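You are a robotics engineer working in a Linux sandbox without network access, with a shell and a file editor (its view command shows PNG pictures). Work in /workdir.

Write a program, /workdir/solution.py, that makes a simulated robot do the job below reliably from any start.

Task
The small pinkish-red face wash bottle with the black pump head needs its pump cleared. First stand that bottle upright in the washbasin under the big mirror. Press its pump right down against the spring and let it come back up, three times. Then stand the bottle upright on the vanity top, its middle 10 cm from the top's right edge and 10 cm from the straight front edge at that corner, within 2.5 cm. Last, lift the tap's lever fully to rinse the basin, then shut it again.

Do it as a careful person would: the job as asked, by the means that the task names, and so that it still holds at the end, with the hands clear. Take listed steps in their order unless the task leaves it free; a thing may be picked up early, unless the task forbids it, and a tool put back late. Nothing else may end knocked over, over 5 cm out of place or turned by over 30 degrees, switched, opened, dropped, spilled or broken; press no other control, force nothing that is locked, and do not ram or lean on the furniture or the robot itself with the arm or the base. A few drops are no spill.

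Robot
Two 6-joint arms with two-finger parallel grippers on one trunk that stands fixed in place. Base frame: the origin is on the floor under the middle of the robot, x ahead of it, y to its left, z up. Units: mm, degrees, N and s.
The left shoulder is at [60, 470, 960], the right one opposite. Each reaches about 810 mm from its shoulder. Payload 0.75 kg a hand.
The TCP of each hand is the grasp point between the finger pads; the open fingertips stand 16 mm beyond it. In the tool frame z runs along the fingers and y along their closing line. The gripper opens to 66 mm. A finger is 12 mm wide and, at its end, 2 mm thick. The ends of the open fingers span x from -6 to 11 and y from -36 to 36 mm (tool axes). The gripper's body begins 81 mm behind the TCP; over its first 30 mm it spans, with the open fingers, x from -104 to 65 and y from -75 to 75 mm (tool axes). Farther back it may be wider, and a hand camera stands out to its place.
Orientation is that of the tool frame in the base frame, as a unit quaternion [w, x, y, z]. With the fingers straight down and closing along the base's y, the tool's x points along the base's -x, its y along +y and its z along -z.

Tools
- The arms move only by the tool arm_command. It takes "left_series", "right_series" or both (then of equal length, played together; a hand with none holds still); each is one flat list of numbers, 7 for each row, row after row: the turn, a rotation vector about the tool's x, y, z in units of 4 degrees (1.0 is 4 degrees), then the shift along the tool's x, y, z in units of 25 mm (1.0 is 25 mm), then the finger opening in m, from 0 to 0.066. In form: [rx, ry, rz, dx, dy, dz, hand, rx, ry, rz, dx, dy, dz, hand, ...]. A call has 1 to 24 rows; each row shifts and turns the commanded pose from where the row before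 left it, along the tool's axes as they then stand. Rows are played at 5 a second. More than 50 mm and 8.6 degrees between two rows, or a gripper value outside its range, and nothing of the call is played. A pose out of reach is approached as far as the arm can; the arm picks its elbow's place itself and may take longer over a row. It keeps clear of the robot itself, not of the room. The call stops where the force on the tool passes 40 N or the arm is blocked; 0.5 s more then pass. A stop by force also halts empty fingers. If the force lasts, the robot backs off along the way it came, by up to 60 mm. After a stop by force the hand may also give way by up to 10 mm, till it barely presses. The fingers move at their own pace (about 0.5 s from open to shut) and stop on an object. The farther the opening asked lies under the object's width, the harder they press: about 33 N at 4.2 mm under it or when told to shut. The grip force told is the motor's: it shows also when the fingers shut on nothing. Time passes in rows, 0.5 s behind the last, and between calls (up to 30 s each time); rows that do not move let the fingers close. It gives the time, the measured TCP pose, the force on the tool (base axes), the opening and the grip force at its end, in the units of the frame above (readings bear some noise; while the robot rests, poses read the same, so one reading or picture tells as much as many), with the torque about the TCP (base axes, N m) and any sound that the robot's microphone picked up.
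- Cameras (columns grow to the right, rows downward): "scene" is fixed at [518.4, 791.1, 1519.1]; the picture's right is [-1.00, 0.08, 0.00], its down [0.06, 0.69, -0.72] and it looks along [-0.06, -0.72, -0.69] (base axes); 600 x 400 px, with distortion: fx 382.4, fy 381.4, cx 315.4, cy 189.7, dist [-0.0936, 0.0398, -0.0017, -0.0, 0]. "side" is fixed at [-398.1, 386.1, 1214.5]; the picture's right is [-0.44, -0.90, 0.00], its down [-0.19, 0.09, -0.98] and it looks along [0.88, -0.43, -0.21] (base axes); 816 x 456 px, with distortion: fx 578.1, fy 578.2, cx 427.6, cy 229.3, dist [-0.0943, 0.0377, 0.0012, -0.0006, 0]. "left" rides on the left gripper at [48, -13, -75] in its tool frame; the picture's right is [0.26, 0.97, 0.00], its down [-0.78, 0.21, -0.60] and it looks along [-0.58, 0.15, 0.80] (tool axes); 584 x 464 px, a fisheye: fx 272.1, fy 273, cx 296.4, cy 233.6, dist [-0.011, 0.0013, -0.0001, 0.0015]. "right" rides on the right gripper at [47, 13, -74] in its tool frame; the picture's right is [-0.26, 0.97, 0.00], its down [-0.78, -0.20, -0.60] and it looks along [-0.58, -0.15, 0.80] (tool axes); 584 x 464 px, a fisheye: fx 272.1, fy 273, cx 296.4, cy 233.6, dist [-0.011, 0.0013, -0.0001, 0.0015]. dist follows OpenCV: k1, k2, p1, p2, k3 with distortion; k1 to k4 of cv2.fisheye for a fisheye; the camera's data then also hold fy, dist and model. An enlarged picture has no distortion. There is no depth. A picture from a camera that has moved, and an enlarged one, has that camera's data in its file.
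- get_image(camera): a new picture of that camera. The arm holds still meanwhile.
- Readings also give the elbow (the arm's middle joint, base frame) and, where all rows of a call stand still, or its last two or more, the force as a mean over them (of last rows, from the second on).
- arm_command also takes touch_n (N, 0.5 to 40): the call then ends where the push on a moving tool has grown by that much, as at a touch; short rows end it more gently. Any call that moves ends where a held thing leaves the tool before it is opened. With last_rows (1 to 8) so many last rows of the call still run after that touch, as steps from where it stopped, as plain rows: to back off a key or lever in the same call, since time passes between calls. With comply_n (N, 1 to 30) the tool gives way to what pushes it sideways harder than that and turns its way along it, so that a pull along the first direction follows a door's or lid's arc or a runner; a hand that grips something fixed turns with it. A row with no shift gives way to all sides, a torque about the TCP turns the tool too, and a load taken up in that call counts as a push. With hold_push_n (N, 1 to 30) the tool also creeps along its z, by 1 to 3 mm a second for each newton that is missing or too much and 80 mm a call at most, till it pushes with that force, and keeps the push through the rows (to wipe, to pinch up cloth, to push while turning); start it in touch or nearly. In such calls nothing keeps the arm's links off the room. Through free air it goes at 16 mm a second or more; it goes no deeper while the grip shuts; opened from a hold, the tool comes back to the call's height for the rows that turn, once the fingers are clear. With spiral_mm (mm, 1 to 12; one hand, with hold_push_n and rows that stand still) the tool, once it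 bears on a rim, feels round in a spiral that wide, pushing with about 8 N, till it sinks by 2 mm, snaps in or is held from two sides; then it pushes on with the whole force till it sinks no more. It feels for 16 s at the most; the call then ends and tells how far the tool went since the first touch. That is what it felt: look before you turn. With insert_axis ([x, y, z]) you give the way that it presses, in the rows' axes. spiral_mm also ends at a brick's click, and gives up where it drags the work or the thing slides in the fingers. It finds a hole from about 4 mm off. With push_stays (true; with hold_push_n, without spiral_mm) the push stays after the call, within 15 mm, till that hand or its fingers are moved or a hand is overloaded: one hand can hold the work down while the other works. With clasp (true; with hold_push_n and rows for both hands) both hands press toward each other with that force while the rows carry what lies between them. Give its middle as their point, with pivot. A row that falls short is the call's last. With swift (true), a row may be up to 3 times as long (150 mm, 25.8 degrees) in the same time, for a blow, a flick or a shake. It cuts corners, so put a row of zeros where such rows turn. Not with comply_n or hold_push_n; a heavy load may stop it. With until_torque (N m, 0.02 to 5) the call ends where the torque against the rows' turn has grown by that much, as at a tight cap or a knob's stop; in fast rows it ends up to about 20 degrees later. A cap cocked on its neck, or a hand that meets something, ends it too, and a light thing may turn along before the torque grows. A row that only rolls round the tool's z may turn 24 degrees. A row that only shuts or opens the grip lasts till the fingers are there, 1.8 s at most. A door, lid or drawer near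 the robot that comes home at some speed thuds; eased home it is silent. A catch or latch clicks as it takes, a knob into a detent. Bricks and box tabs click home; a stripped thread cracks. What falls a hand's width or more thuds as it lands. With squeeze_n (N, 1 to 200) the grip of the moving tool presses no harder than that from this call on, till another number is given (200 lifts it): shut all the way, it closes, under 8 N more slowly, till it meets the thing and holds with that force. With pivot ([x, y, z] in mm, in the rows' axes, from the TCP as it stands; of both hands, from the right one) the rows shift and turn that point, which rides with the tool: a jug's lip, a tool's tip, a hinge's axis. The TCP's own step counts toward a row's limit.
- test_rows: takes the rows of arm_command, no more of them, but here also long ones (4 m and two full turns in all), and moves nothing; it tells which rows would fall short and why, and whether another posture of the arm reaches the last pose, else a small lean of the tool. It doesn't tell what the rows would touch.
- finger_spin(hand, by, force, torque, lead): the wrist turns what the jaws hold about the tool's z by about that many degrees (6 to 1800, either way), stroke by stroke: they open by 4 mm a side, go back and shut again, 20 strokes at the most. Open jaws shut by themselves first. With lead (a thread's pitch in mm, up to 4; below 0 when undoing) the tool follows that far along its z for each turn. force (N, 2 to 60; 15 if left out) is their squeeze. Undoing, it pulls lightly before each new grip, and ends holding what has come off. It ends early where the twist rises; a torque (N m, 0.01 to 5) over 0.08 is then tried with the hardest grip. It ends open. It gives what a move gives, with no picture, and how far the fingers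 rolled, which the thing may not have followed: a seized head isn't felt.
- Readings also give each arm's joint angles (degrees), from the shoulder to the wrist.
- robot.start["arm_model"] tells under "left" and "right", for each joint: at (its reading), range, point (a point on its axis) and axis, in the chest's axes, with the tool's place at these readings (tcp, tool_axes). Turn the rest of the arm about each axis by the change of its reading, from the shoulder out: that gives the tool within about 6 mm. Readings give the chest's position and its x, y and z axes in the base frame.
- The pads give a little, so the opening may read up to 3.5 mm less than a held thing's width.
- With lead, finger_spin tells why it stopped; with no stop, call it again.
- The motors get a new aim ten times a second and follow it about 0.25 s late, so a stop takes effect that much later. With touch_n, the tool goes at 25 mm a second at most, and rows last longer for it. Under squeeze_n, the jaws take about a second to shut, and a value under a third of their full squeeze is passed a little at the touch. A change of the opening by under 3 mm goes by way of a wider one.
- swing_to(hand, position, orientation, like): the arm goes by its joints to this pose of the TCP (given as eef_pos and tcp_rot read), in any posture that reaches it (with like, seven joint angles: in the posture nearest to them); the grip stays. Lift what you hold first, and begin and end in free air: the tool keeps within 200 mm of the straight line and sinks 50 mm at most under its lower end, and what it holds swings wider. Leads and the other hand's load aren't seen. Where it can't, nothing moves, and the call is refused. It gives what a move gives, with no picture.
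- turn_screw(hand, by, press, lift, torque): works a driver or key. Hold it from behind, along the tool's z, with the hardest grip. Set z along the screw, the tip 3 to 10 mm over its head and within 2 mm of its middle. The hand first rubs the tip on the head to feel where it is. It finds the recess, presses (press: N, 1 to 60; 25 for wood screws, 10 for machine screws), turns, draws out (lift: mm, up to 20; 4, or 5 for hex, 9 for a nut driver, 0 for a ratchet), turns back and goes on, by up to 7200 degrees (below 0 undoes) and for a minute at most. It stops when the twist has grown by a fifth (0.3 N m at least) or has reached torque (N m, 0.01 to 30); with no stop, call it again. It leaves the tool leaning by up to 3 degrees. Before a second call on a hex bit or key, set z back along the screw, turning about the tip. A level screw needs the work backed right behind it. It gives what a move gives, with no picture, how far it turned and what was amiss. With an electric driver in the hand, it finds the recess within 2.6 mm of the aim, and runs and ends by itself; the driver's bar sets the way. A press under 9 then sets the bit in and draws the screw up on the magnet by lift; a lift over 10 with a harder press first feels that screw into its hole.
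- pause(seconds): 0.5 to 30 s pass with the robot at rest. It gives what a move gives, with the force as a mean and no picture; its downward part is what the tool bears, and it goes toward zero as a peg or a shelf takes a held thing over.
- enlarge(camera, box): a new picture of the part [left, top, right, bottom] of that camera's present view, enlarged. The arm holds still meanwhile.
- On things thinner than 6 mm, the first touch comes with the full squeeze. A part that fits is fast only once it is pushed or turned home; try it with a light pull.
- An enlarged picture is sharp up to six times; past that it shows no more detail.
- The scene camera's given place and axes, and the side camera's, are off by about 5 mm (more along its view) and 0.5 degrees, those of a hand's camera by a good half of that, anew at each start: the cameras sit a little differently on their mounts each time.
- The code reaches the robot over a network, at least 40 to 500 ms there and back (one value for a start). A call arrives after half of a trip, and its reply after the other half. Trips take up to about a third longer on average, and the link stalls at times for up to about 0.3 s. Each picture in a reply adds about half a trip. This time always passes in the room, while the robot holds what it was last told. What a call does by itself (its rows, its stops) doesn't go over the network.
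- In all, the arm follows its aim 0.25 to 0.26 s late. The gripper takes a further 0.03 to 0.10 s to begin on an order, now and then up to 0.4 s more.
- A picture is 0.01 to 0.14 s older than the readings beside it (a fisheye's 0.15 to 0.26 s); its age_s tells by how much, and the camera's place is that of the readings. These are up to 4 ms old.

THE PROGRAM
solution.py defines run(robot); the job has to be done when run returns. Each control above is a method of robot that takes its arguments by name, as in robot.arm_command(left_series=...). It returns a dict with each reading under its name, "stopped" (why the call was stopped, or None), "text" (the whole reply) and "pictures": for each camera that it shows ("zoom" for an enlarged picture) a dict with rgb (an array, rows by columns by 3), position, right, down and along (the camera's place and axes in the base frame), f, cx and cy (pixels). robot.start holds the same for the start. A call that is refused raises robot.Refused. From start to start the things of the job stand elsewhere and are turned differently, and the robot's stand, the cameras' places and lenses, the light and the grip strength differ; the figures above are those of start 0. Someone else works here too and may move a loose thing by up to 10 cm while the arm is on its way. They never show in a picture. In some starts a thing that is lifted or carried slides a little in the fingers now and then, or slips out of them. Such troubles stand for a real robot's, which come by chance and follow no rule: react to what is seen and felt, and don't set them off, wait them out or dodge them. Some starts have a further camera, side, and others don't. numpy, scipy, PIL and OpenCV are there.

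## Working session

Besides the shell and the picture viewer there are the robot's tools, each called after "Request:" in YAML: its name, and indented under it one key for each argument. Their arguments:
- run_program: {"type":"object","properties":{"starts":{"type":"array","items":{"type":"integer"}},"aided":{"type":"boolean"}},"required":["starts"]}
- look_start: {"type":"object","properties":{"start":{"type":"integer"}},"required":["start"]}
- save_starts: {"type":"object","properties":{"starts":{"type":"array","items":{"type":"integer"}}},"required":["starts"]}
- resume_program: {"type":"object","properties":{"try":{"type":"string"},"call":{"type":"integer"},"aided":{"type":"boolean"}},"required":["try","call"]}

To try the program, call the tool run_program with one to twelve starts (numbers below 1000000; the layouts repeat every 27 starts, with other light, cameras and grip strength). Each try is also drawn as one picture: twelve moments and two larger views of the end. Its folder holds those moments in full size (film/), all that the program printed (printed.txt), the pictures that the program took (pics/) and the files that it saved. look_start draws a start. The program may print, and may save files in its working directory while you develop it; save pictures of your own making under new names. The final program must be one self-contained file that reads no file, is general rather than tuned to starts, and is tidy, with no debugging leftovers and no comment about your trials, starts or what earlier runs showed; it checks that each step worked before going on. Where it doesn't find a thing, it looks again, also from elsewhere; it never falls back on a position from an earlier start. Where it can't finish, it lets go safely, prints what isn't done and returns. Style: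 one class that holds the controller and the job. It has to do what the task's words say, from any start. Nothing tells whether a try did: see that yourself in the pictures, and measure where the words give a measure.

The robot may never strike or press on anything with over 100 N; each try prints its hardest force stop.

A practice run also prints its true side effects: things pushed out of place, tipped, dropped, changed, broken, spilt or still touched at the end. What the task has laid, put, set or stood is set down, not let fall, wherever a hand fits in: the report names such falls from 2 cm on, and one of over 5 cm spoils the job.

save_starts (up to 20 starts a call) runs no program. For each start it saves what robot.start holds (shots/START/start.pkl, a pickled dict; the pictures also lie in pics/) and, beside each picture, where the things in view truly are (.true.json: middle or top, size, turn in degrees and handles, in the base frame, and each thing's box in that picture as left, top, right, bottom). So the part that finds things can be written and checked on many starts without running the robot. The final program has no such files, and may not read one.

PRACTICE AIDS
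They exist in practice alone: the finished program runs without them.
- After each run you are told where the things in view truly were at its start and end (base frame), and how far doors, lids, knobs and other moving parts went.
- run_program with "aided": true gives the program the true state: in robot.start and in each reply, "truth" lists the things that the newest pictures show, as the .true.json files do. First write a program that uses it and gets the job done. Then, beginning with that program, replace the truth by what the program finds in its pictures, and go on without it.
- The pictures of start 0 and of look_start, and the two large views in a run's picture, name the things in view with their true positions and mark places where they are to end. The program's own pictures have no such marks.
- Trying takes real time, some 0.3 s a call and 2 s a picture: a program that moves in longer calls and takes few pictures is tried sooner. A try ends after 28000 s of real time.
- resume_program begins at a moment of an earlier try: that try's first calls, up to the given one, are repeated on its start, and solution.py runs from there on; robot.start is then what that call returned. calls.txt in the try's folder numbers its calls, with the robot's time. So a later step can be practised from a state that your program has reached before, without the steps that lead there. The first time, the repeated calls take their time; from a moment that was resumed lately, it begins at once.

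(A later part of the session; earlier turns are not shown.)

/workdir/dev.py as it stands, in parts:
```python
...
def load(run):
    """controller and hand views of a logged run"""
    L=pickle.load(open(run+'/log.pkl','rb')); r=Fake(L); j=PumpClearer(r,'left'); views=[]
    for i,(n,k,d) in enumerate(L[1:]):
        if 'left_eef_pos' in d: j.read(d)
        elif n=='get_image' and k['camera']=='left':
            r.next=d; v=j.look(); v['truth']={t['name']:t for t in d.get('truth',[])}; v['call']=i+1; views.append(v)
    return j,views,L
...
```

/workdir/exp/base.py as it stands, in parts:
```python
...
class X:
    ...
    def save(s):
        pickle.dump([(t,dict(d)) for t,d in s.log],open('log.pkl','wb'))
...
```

View /workdir/runs/024_start221/film.png

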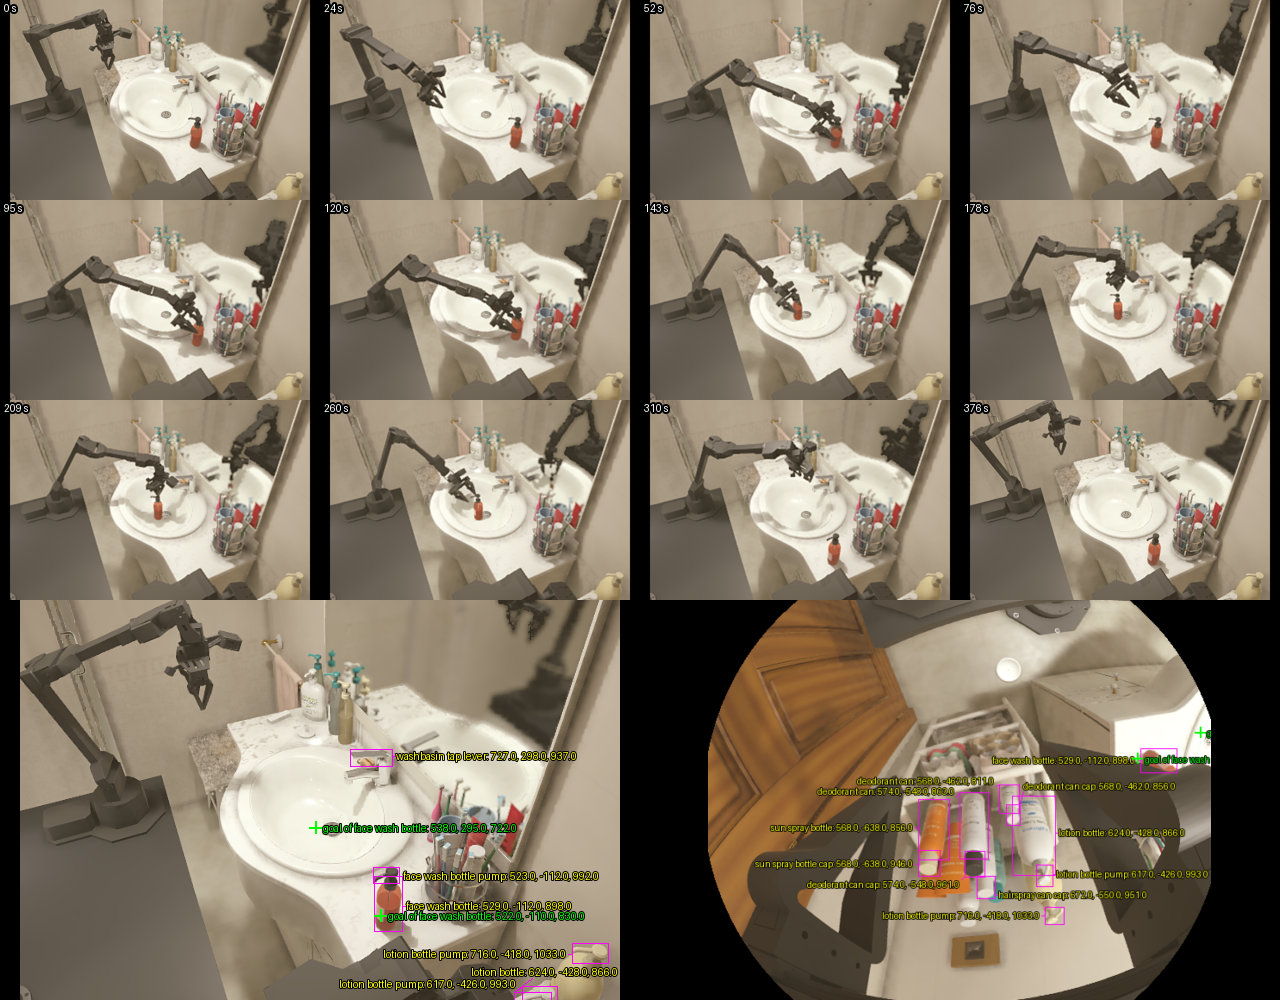

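View /workdir/runs/024_start219/film.png

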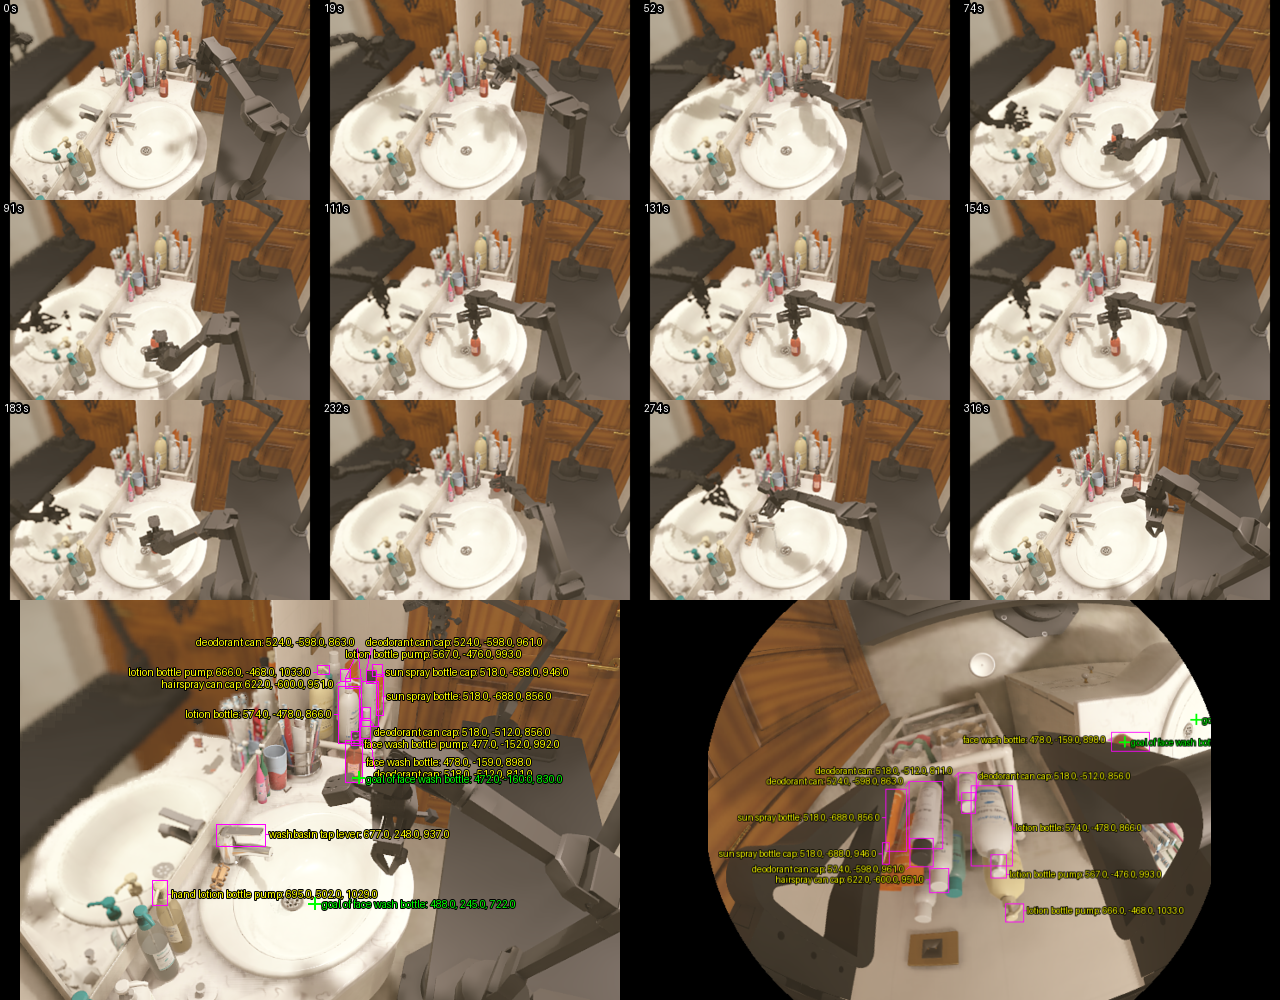

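```bash
cd /workdir && cat > sheet.py <<'E'
import sys,glob,json,numpy as np
from PIL import Image,ImageDraw
run,lo,hi,out=sys.argv[1],int(sys.argv[2]),int(sys.argv[3]),sys.argv[4]
fs=[f for f in sorted(glob.glob(run+'/pics/*_left.png')) if lo<=int(f.split('/')[-1][:3])<=hi]
W,H=292,232; n=5
o=Image.new('RGB',(W*n,H*((len(fs)+n-1)//n)))
for i,f in enumerate(fs):
    im=Image.open(f).convert('RGB').resize((W,H)); j=json.load(open(f[:-4]+'.json'))
    ImageDraw.Draw(im).text((4,4),f.split('/')[-1][:3]+' '+str(np.round(j['position']).astype(int)),fill=(0,255,0))
    o.paste(im,(i%n*W,i//n*H))
o.save(out)
E
python3 sheet.py runs/024_start221 30 150 exp/s221.png; python3 sheet.py runs/024_start219 100 190 exp/s219.png; cat runs/024_start221/pics/032_left.json
for r in runs/024_start*; do echo -n "$r: "; grep get_image $r/calls.txt | awk 'NR>12{printf "%s ",$1}'; echo; done
```

```text
{"position": [461.5, 142.0, 1018.7], "right": [0.7755, 0.5876, -0.2309], "down": [0.1356, 0.2021, 0.9699], "along": [0.6166, -0.7835, 0.0771], "f": 272.1, "cx": 296.4, "cy": 233.6, "fy": 273.0, "dist": [-0.011, 0.0013, -0.0001, 0.0015], "model": "fisheye", "age_s": 0.179}runs/024_start212: 27 29 32 36 39 41 58 59 62 121 123 126 129 133 135 150 153 155 157 196 198 200 
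runs/024_start213: 26 28 31 35 38 40 56 57 60 111 113 116 119 122 124 138 141 143 145 183 185 187 
runs/024_start214: 26 28 32 36 38 40 56 57 60 118 120 124 127 130 132 147 150 152 154 193 195 197 
runs/024_start215: 26 28 31 35 37 39 55 56 59 117 120 123 126 129 131 144 147 149 151 189 191 193 
runs/024_start216: 27 30 33 37 39 41 58 59 62 119 121 124 127 131 133 147 150 152 154 193 195 197 
runs/024_start217: 26 28 31 35 38 40 55 56 59 111 113 116 119 121 123 139 142 144 146 187 189 191 
runs/024_start218: 26 29 32 36 39 41 56 57 60 113 115 118 121 124 126 140 143 145 147 188 190 192 
runs/024_start219: 27 29 35 39 42 44 59 60 63 118 121 124 127 129 144 146 149 153 157 159 173 176 178 180 221 223 225 
runs/024_start220: 29 31 34 38 41 43 58 59 62 120 122 125 129 132 134 147 150 152 154 196 198 200 
runs/024_start221: 27 30 33 37 52 55 58 62 78 81 85 88 90 105 106 109 161 163 166 169 171 186 189 192 195 201 203 216 219 221 223 264 266 268 
runs/024_start222: 26 28 31 35 38 40 56 57 60 112 114 117 120 123 125 139 142 144 146 186 188 190 
runs/024_start223: 26 28 31 35 38 40 56 57 60 117 119 122 125 127 129 143 146 148 150 188 190 192 
```

View /workdir/exp/s221.png

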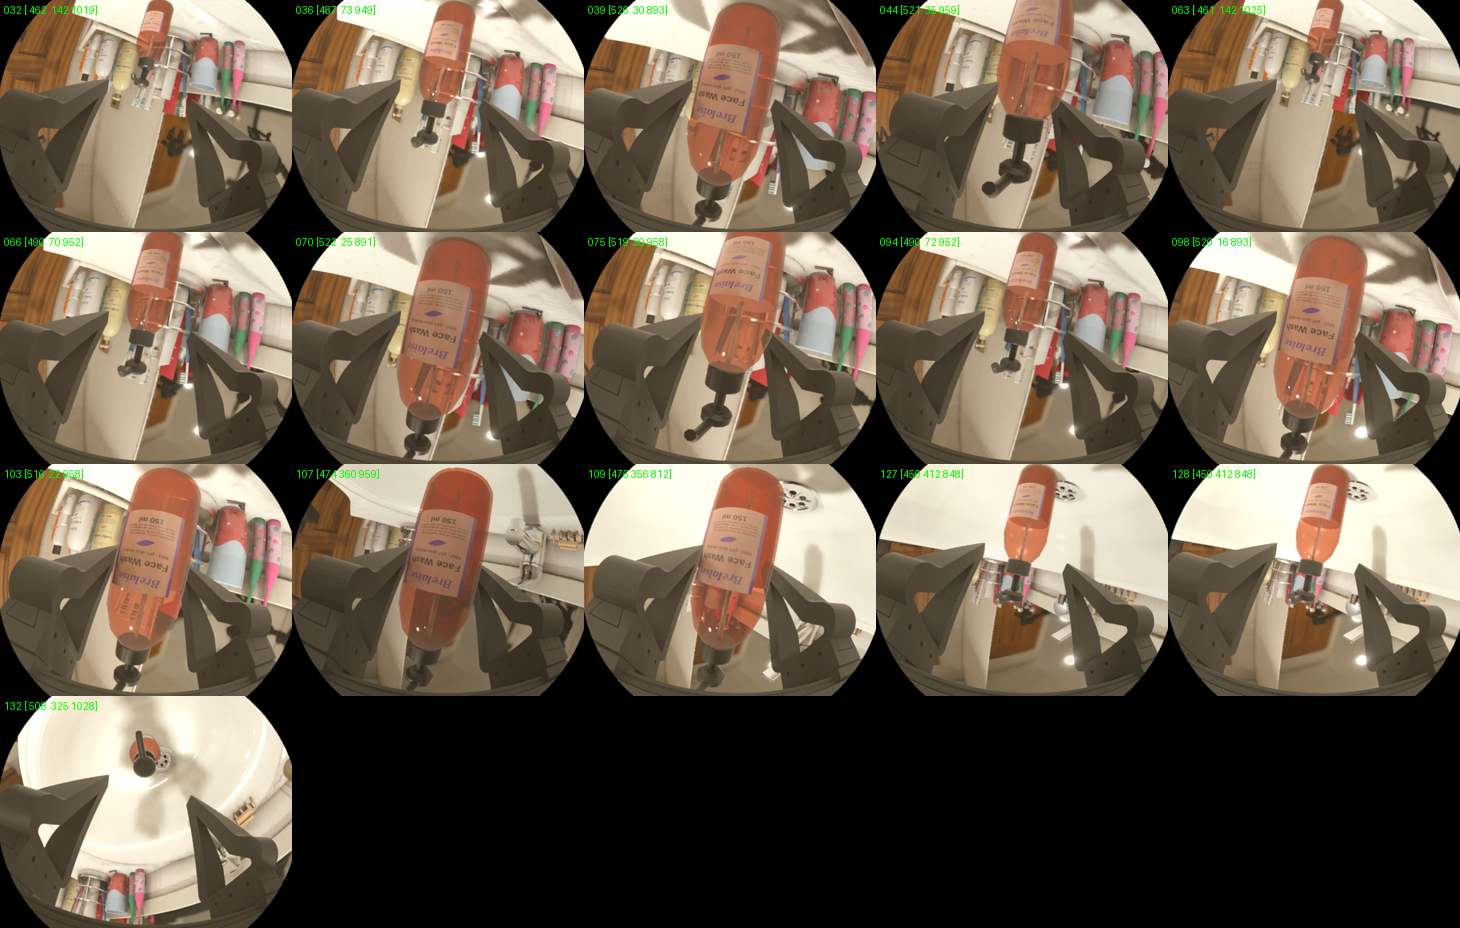

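View /workdir/exp/s219.png

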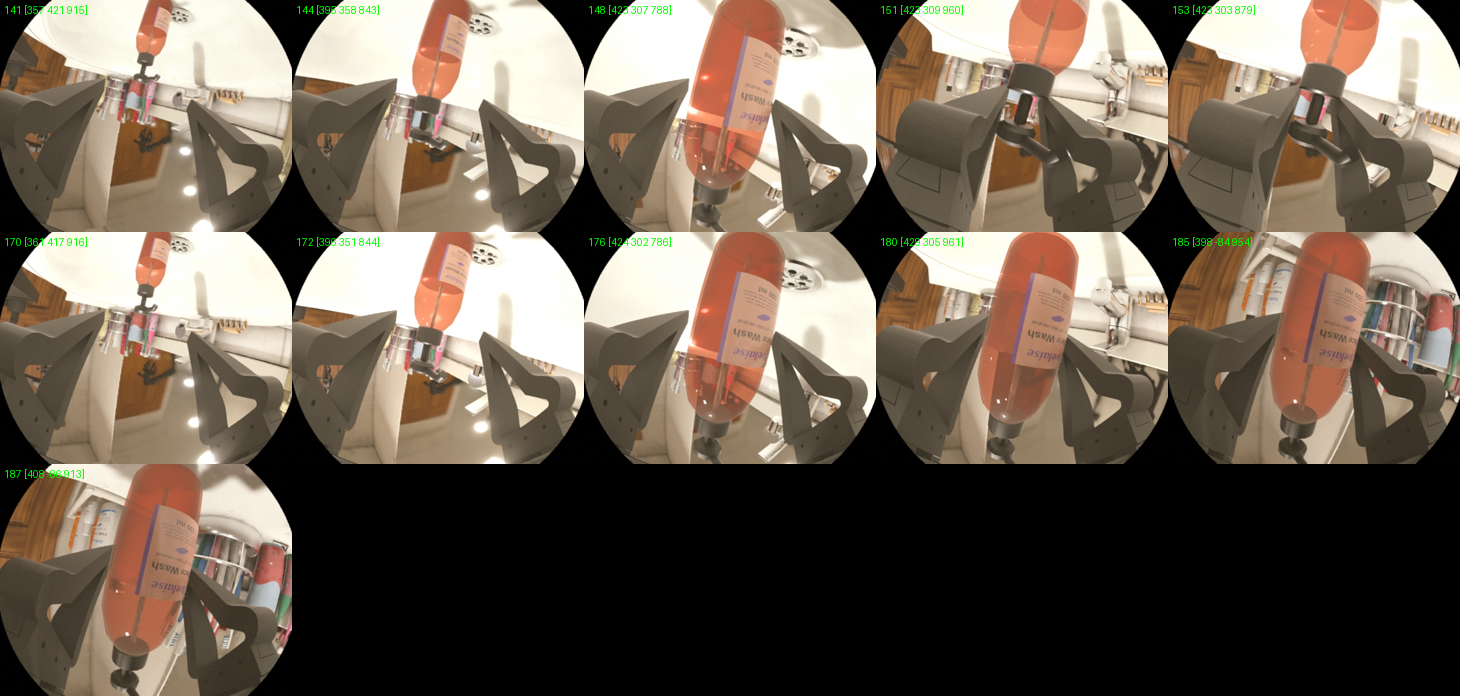

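```bash
cd /workdir && python3 sheet.py runs/024_start221 150 262 exp/s221b.png; python3 - <<'E'
import glob,json,numpy as np
from PIL import Image,ImageDraw
# for each ordinary try: the last held view before the basin set-down, the view over the pump, the last held view before the final set-down
runs=[r for r in sorted(glob.glob('runs/024_start*')) if r[-3:] not in('219','221')]
W,H=195,155
o=Image.new('RGB',(W*8,H*len(runs)))
for i,r in enumerate(runs):
    fs=sorted(glob.glob(r+'/pics/*_left.png'))[1:]
    pick=[fs[k] for k in (15,16,17,20,24,25,26,27)]
    for k,f in enumerate(pick):
        im=Image.open(f).convert('RGB').resize((W,H)); ImageDraw.Draw(im).text((3,3),r[-3:]+' '+f.split('/')[-1][:3],fill=(0,160,0)); o.paste(im,(k*W,i*H))
o.save('exp/s_all.png')
E
```

```text
(no output)
```

View /workdir/exp/s221b.png

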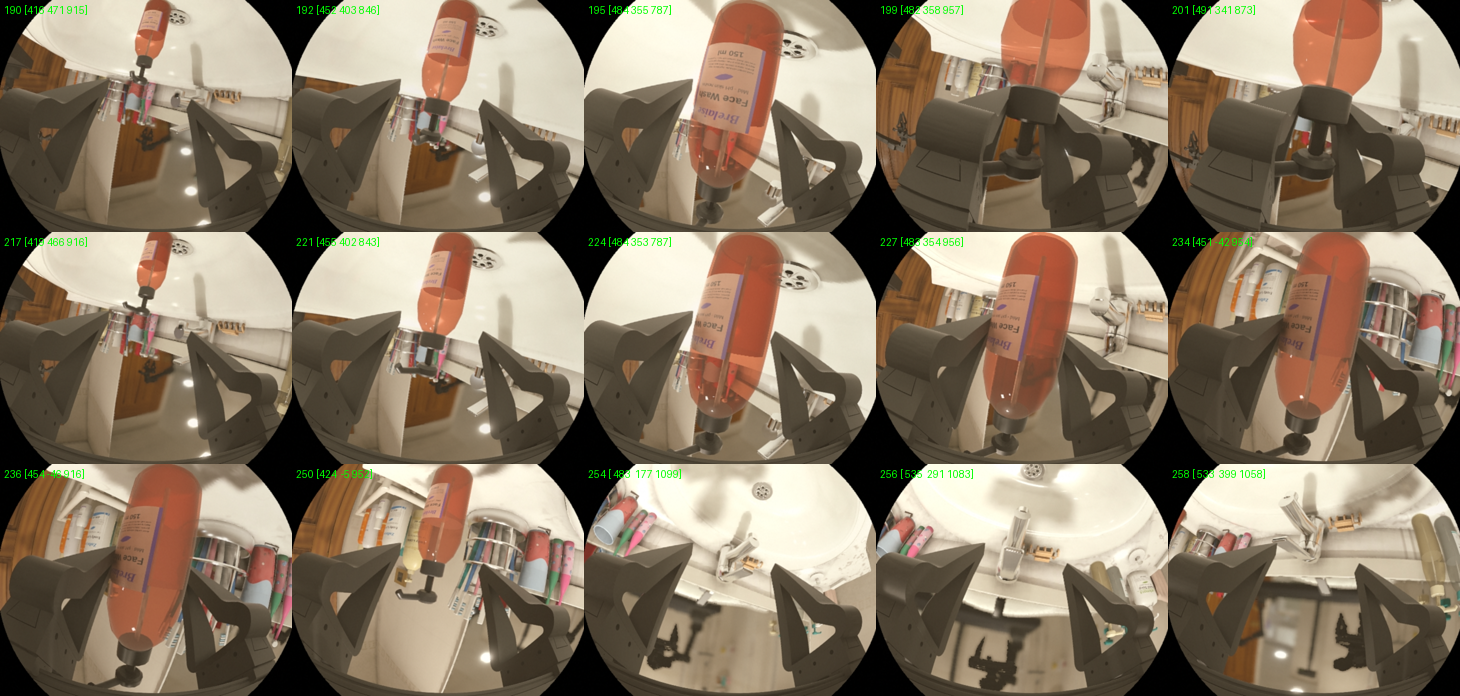

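View /workdir/exp/s_all.png

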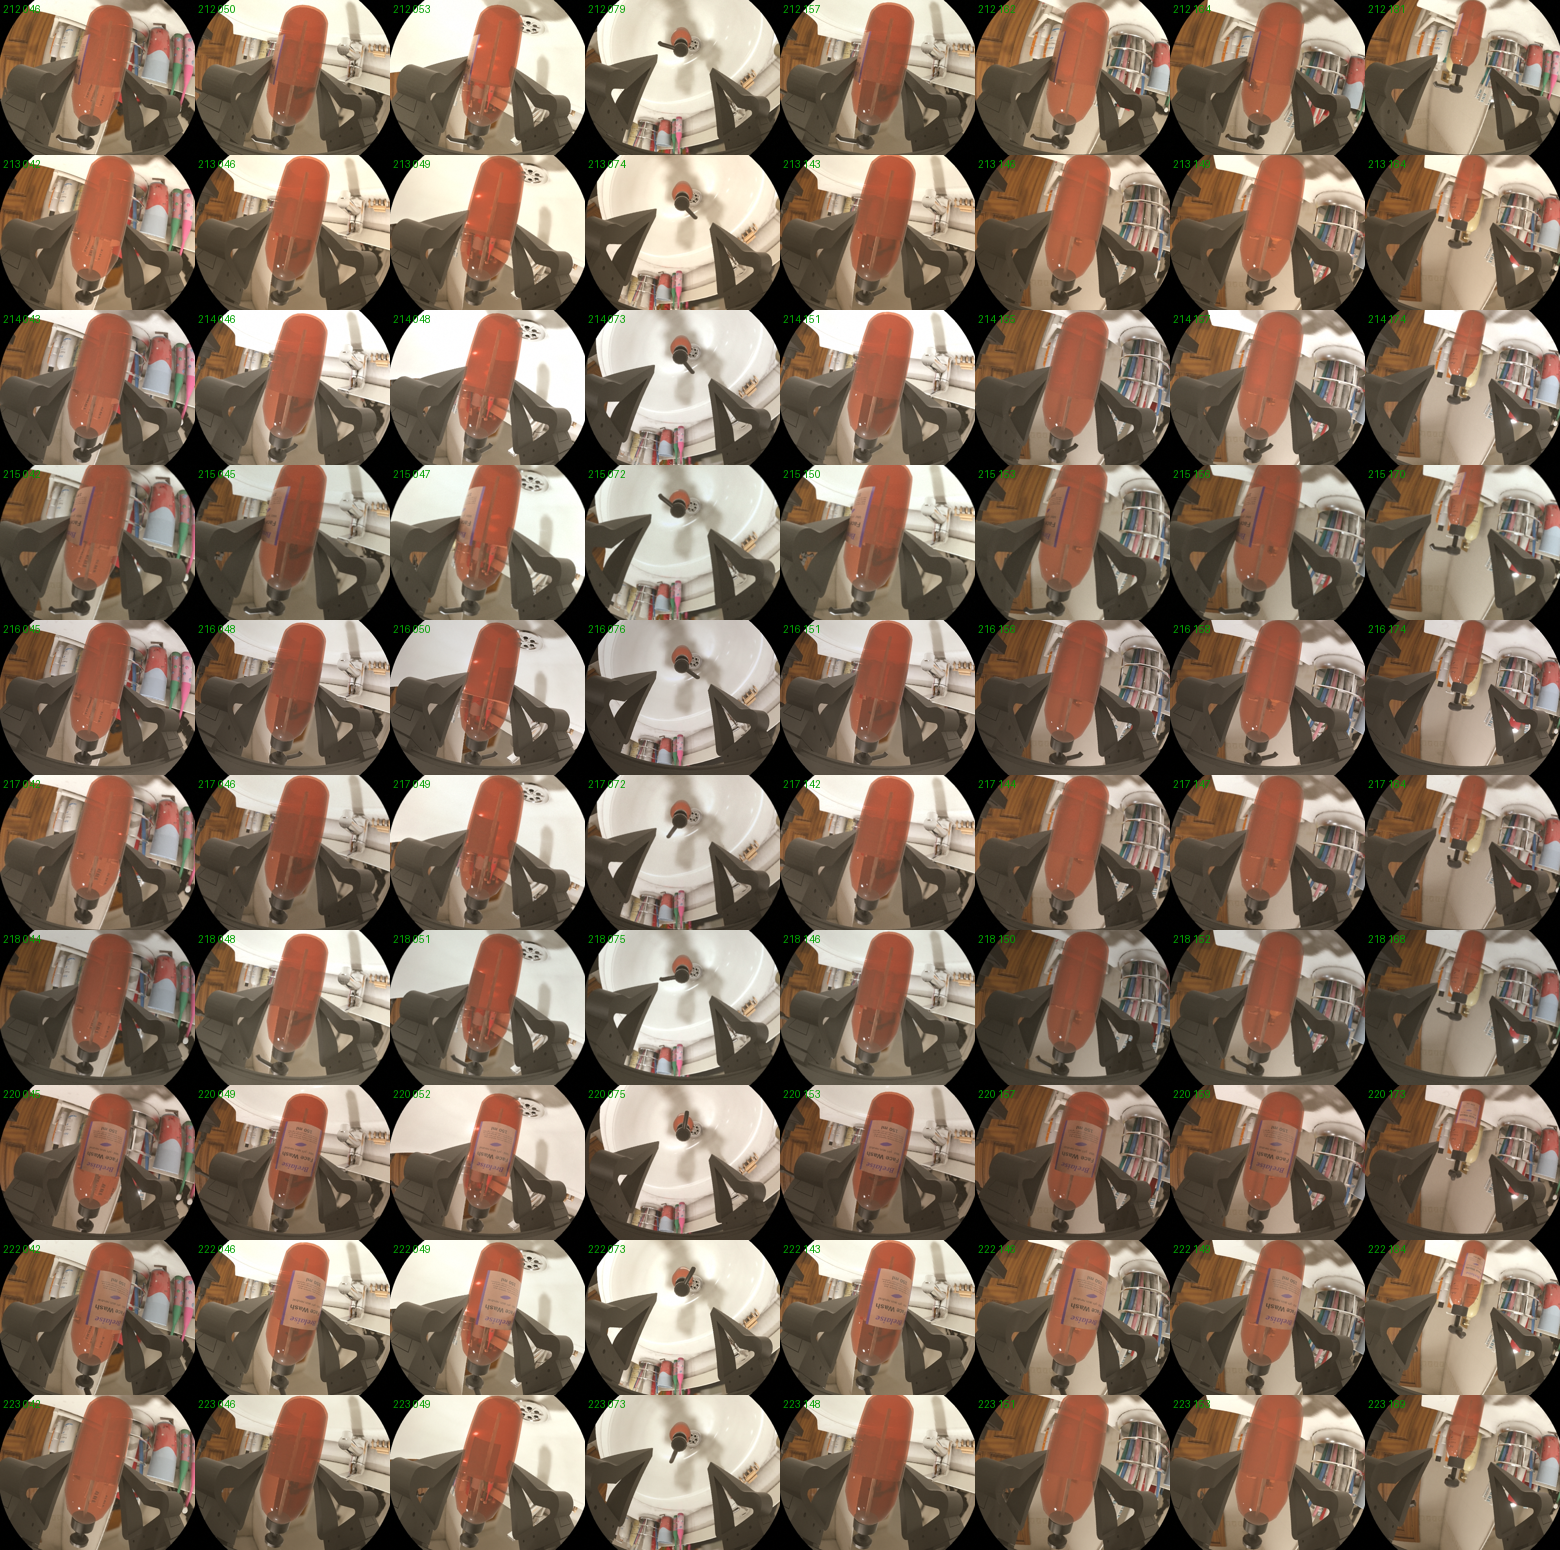

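```bash
cd /workdir && md5sum solution.py runs/024_start*/solution.py | awk '{print $1}' | uniq -c; grep -nE "note|truth|pickle|open\(|\.json|start [0-9]|trial" solution.py; grep -c "^class " solution.py; python3 - <<'E'
import numpy as np
end={212:((524,-112),(522,-110)),213:((477,-61),(472,-60)),214:((476,-62),(472,-60)),215:((476,-63),(472,-60)),216:((479,-64),(472,-60)),217:((475,-112),(472,-110)),218:((476,-60),(472,-60)),219:((478,-159),(472,-160)),220:((477,-64),(472,-60)),221:((529,-112),(522,-110)),222:((477,-64),(472,-60)),223:((476,-59),(472,-60))}
print({k:round(float(np.hypot(*np.subtract(*v))),1) for k,v in end.items()})
E
```

```text
     13 7cd31feb6a861a7c0e8b3b2ff16b40ff
1
{212: 2.8, 213: 5.1, 214: 4.5, 215: 5.0, 216: 8.1, 217: 3.6, 218: 4.0, 219: 6.1, 220: 6.4, 221: 7.3, 222: 6.4, 223: 4.1}
```

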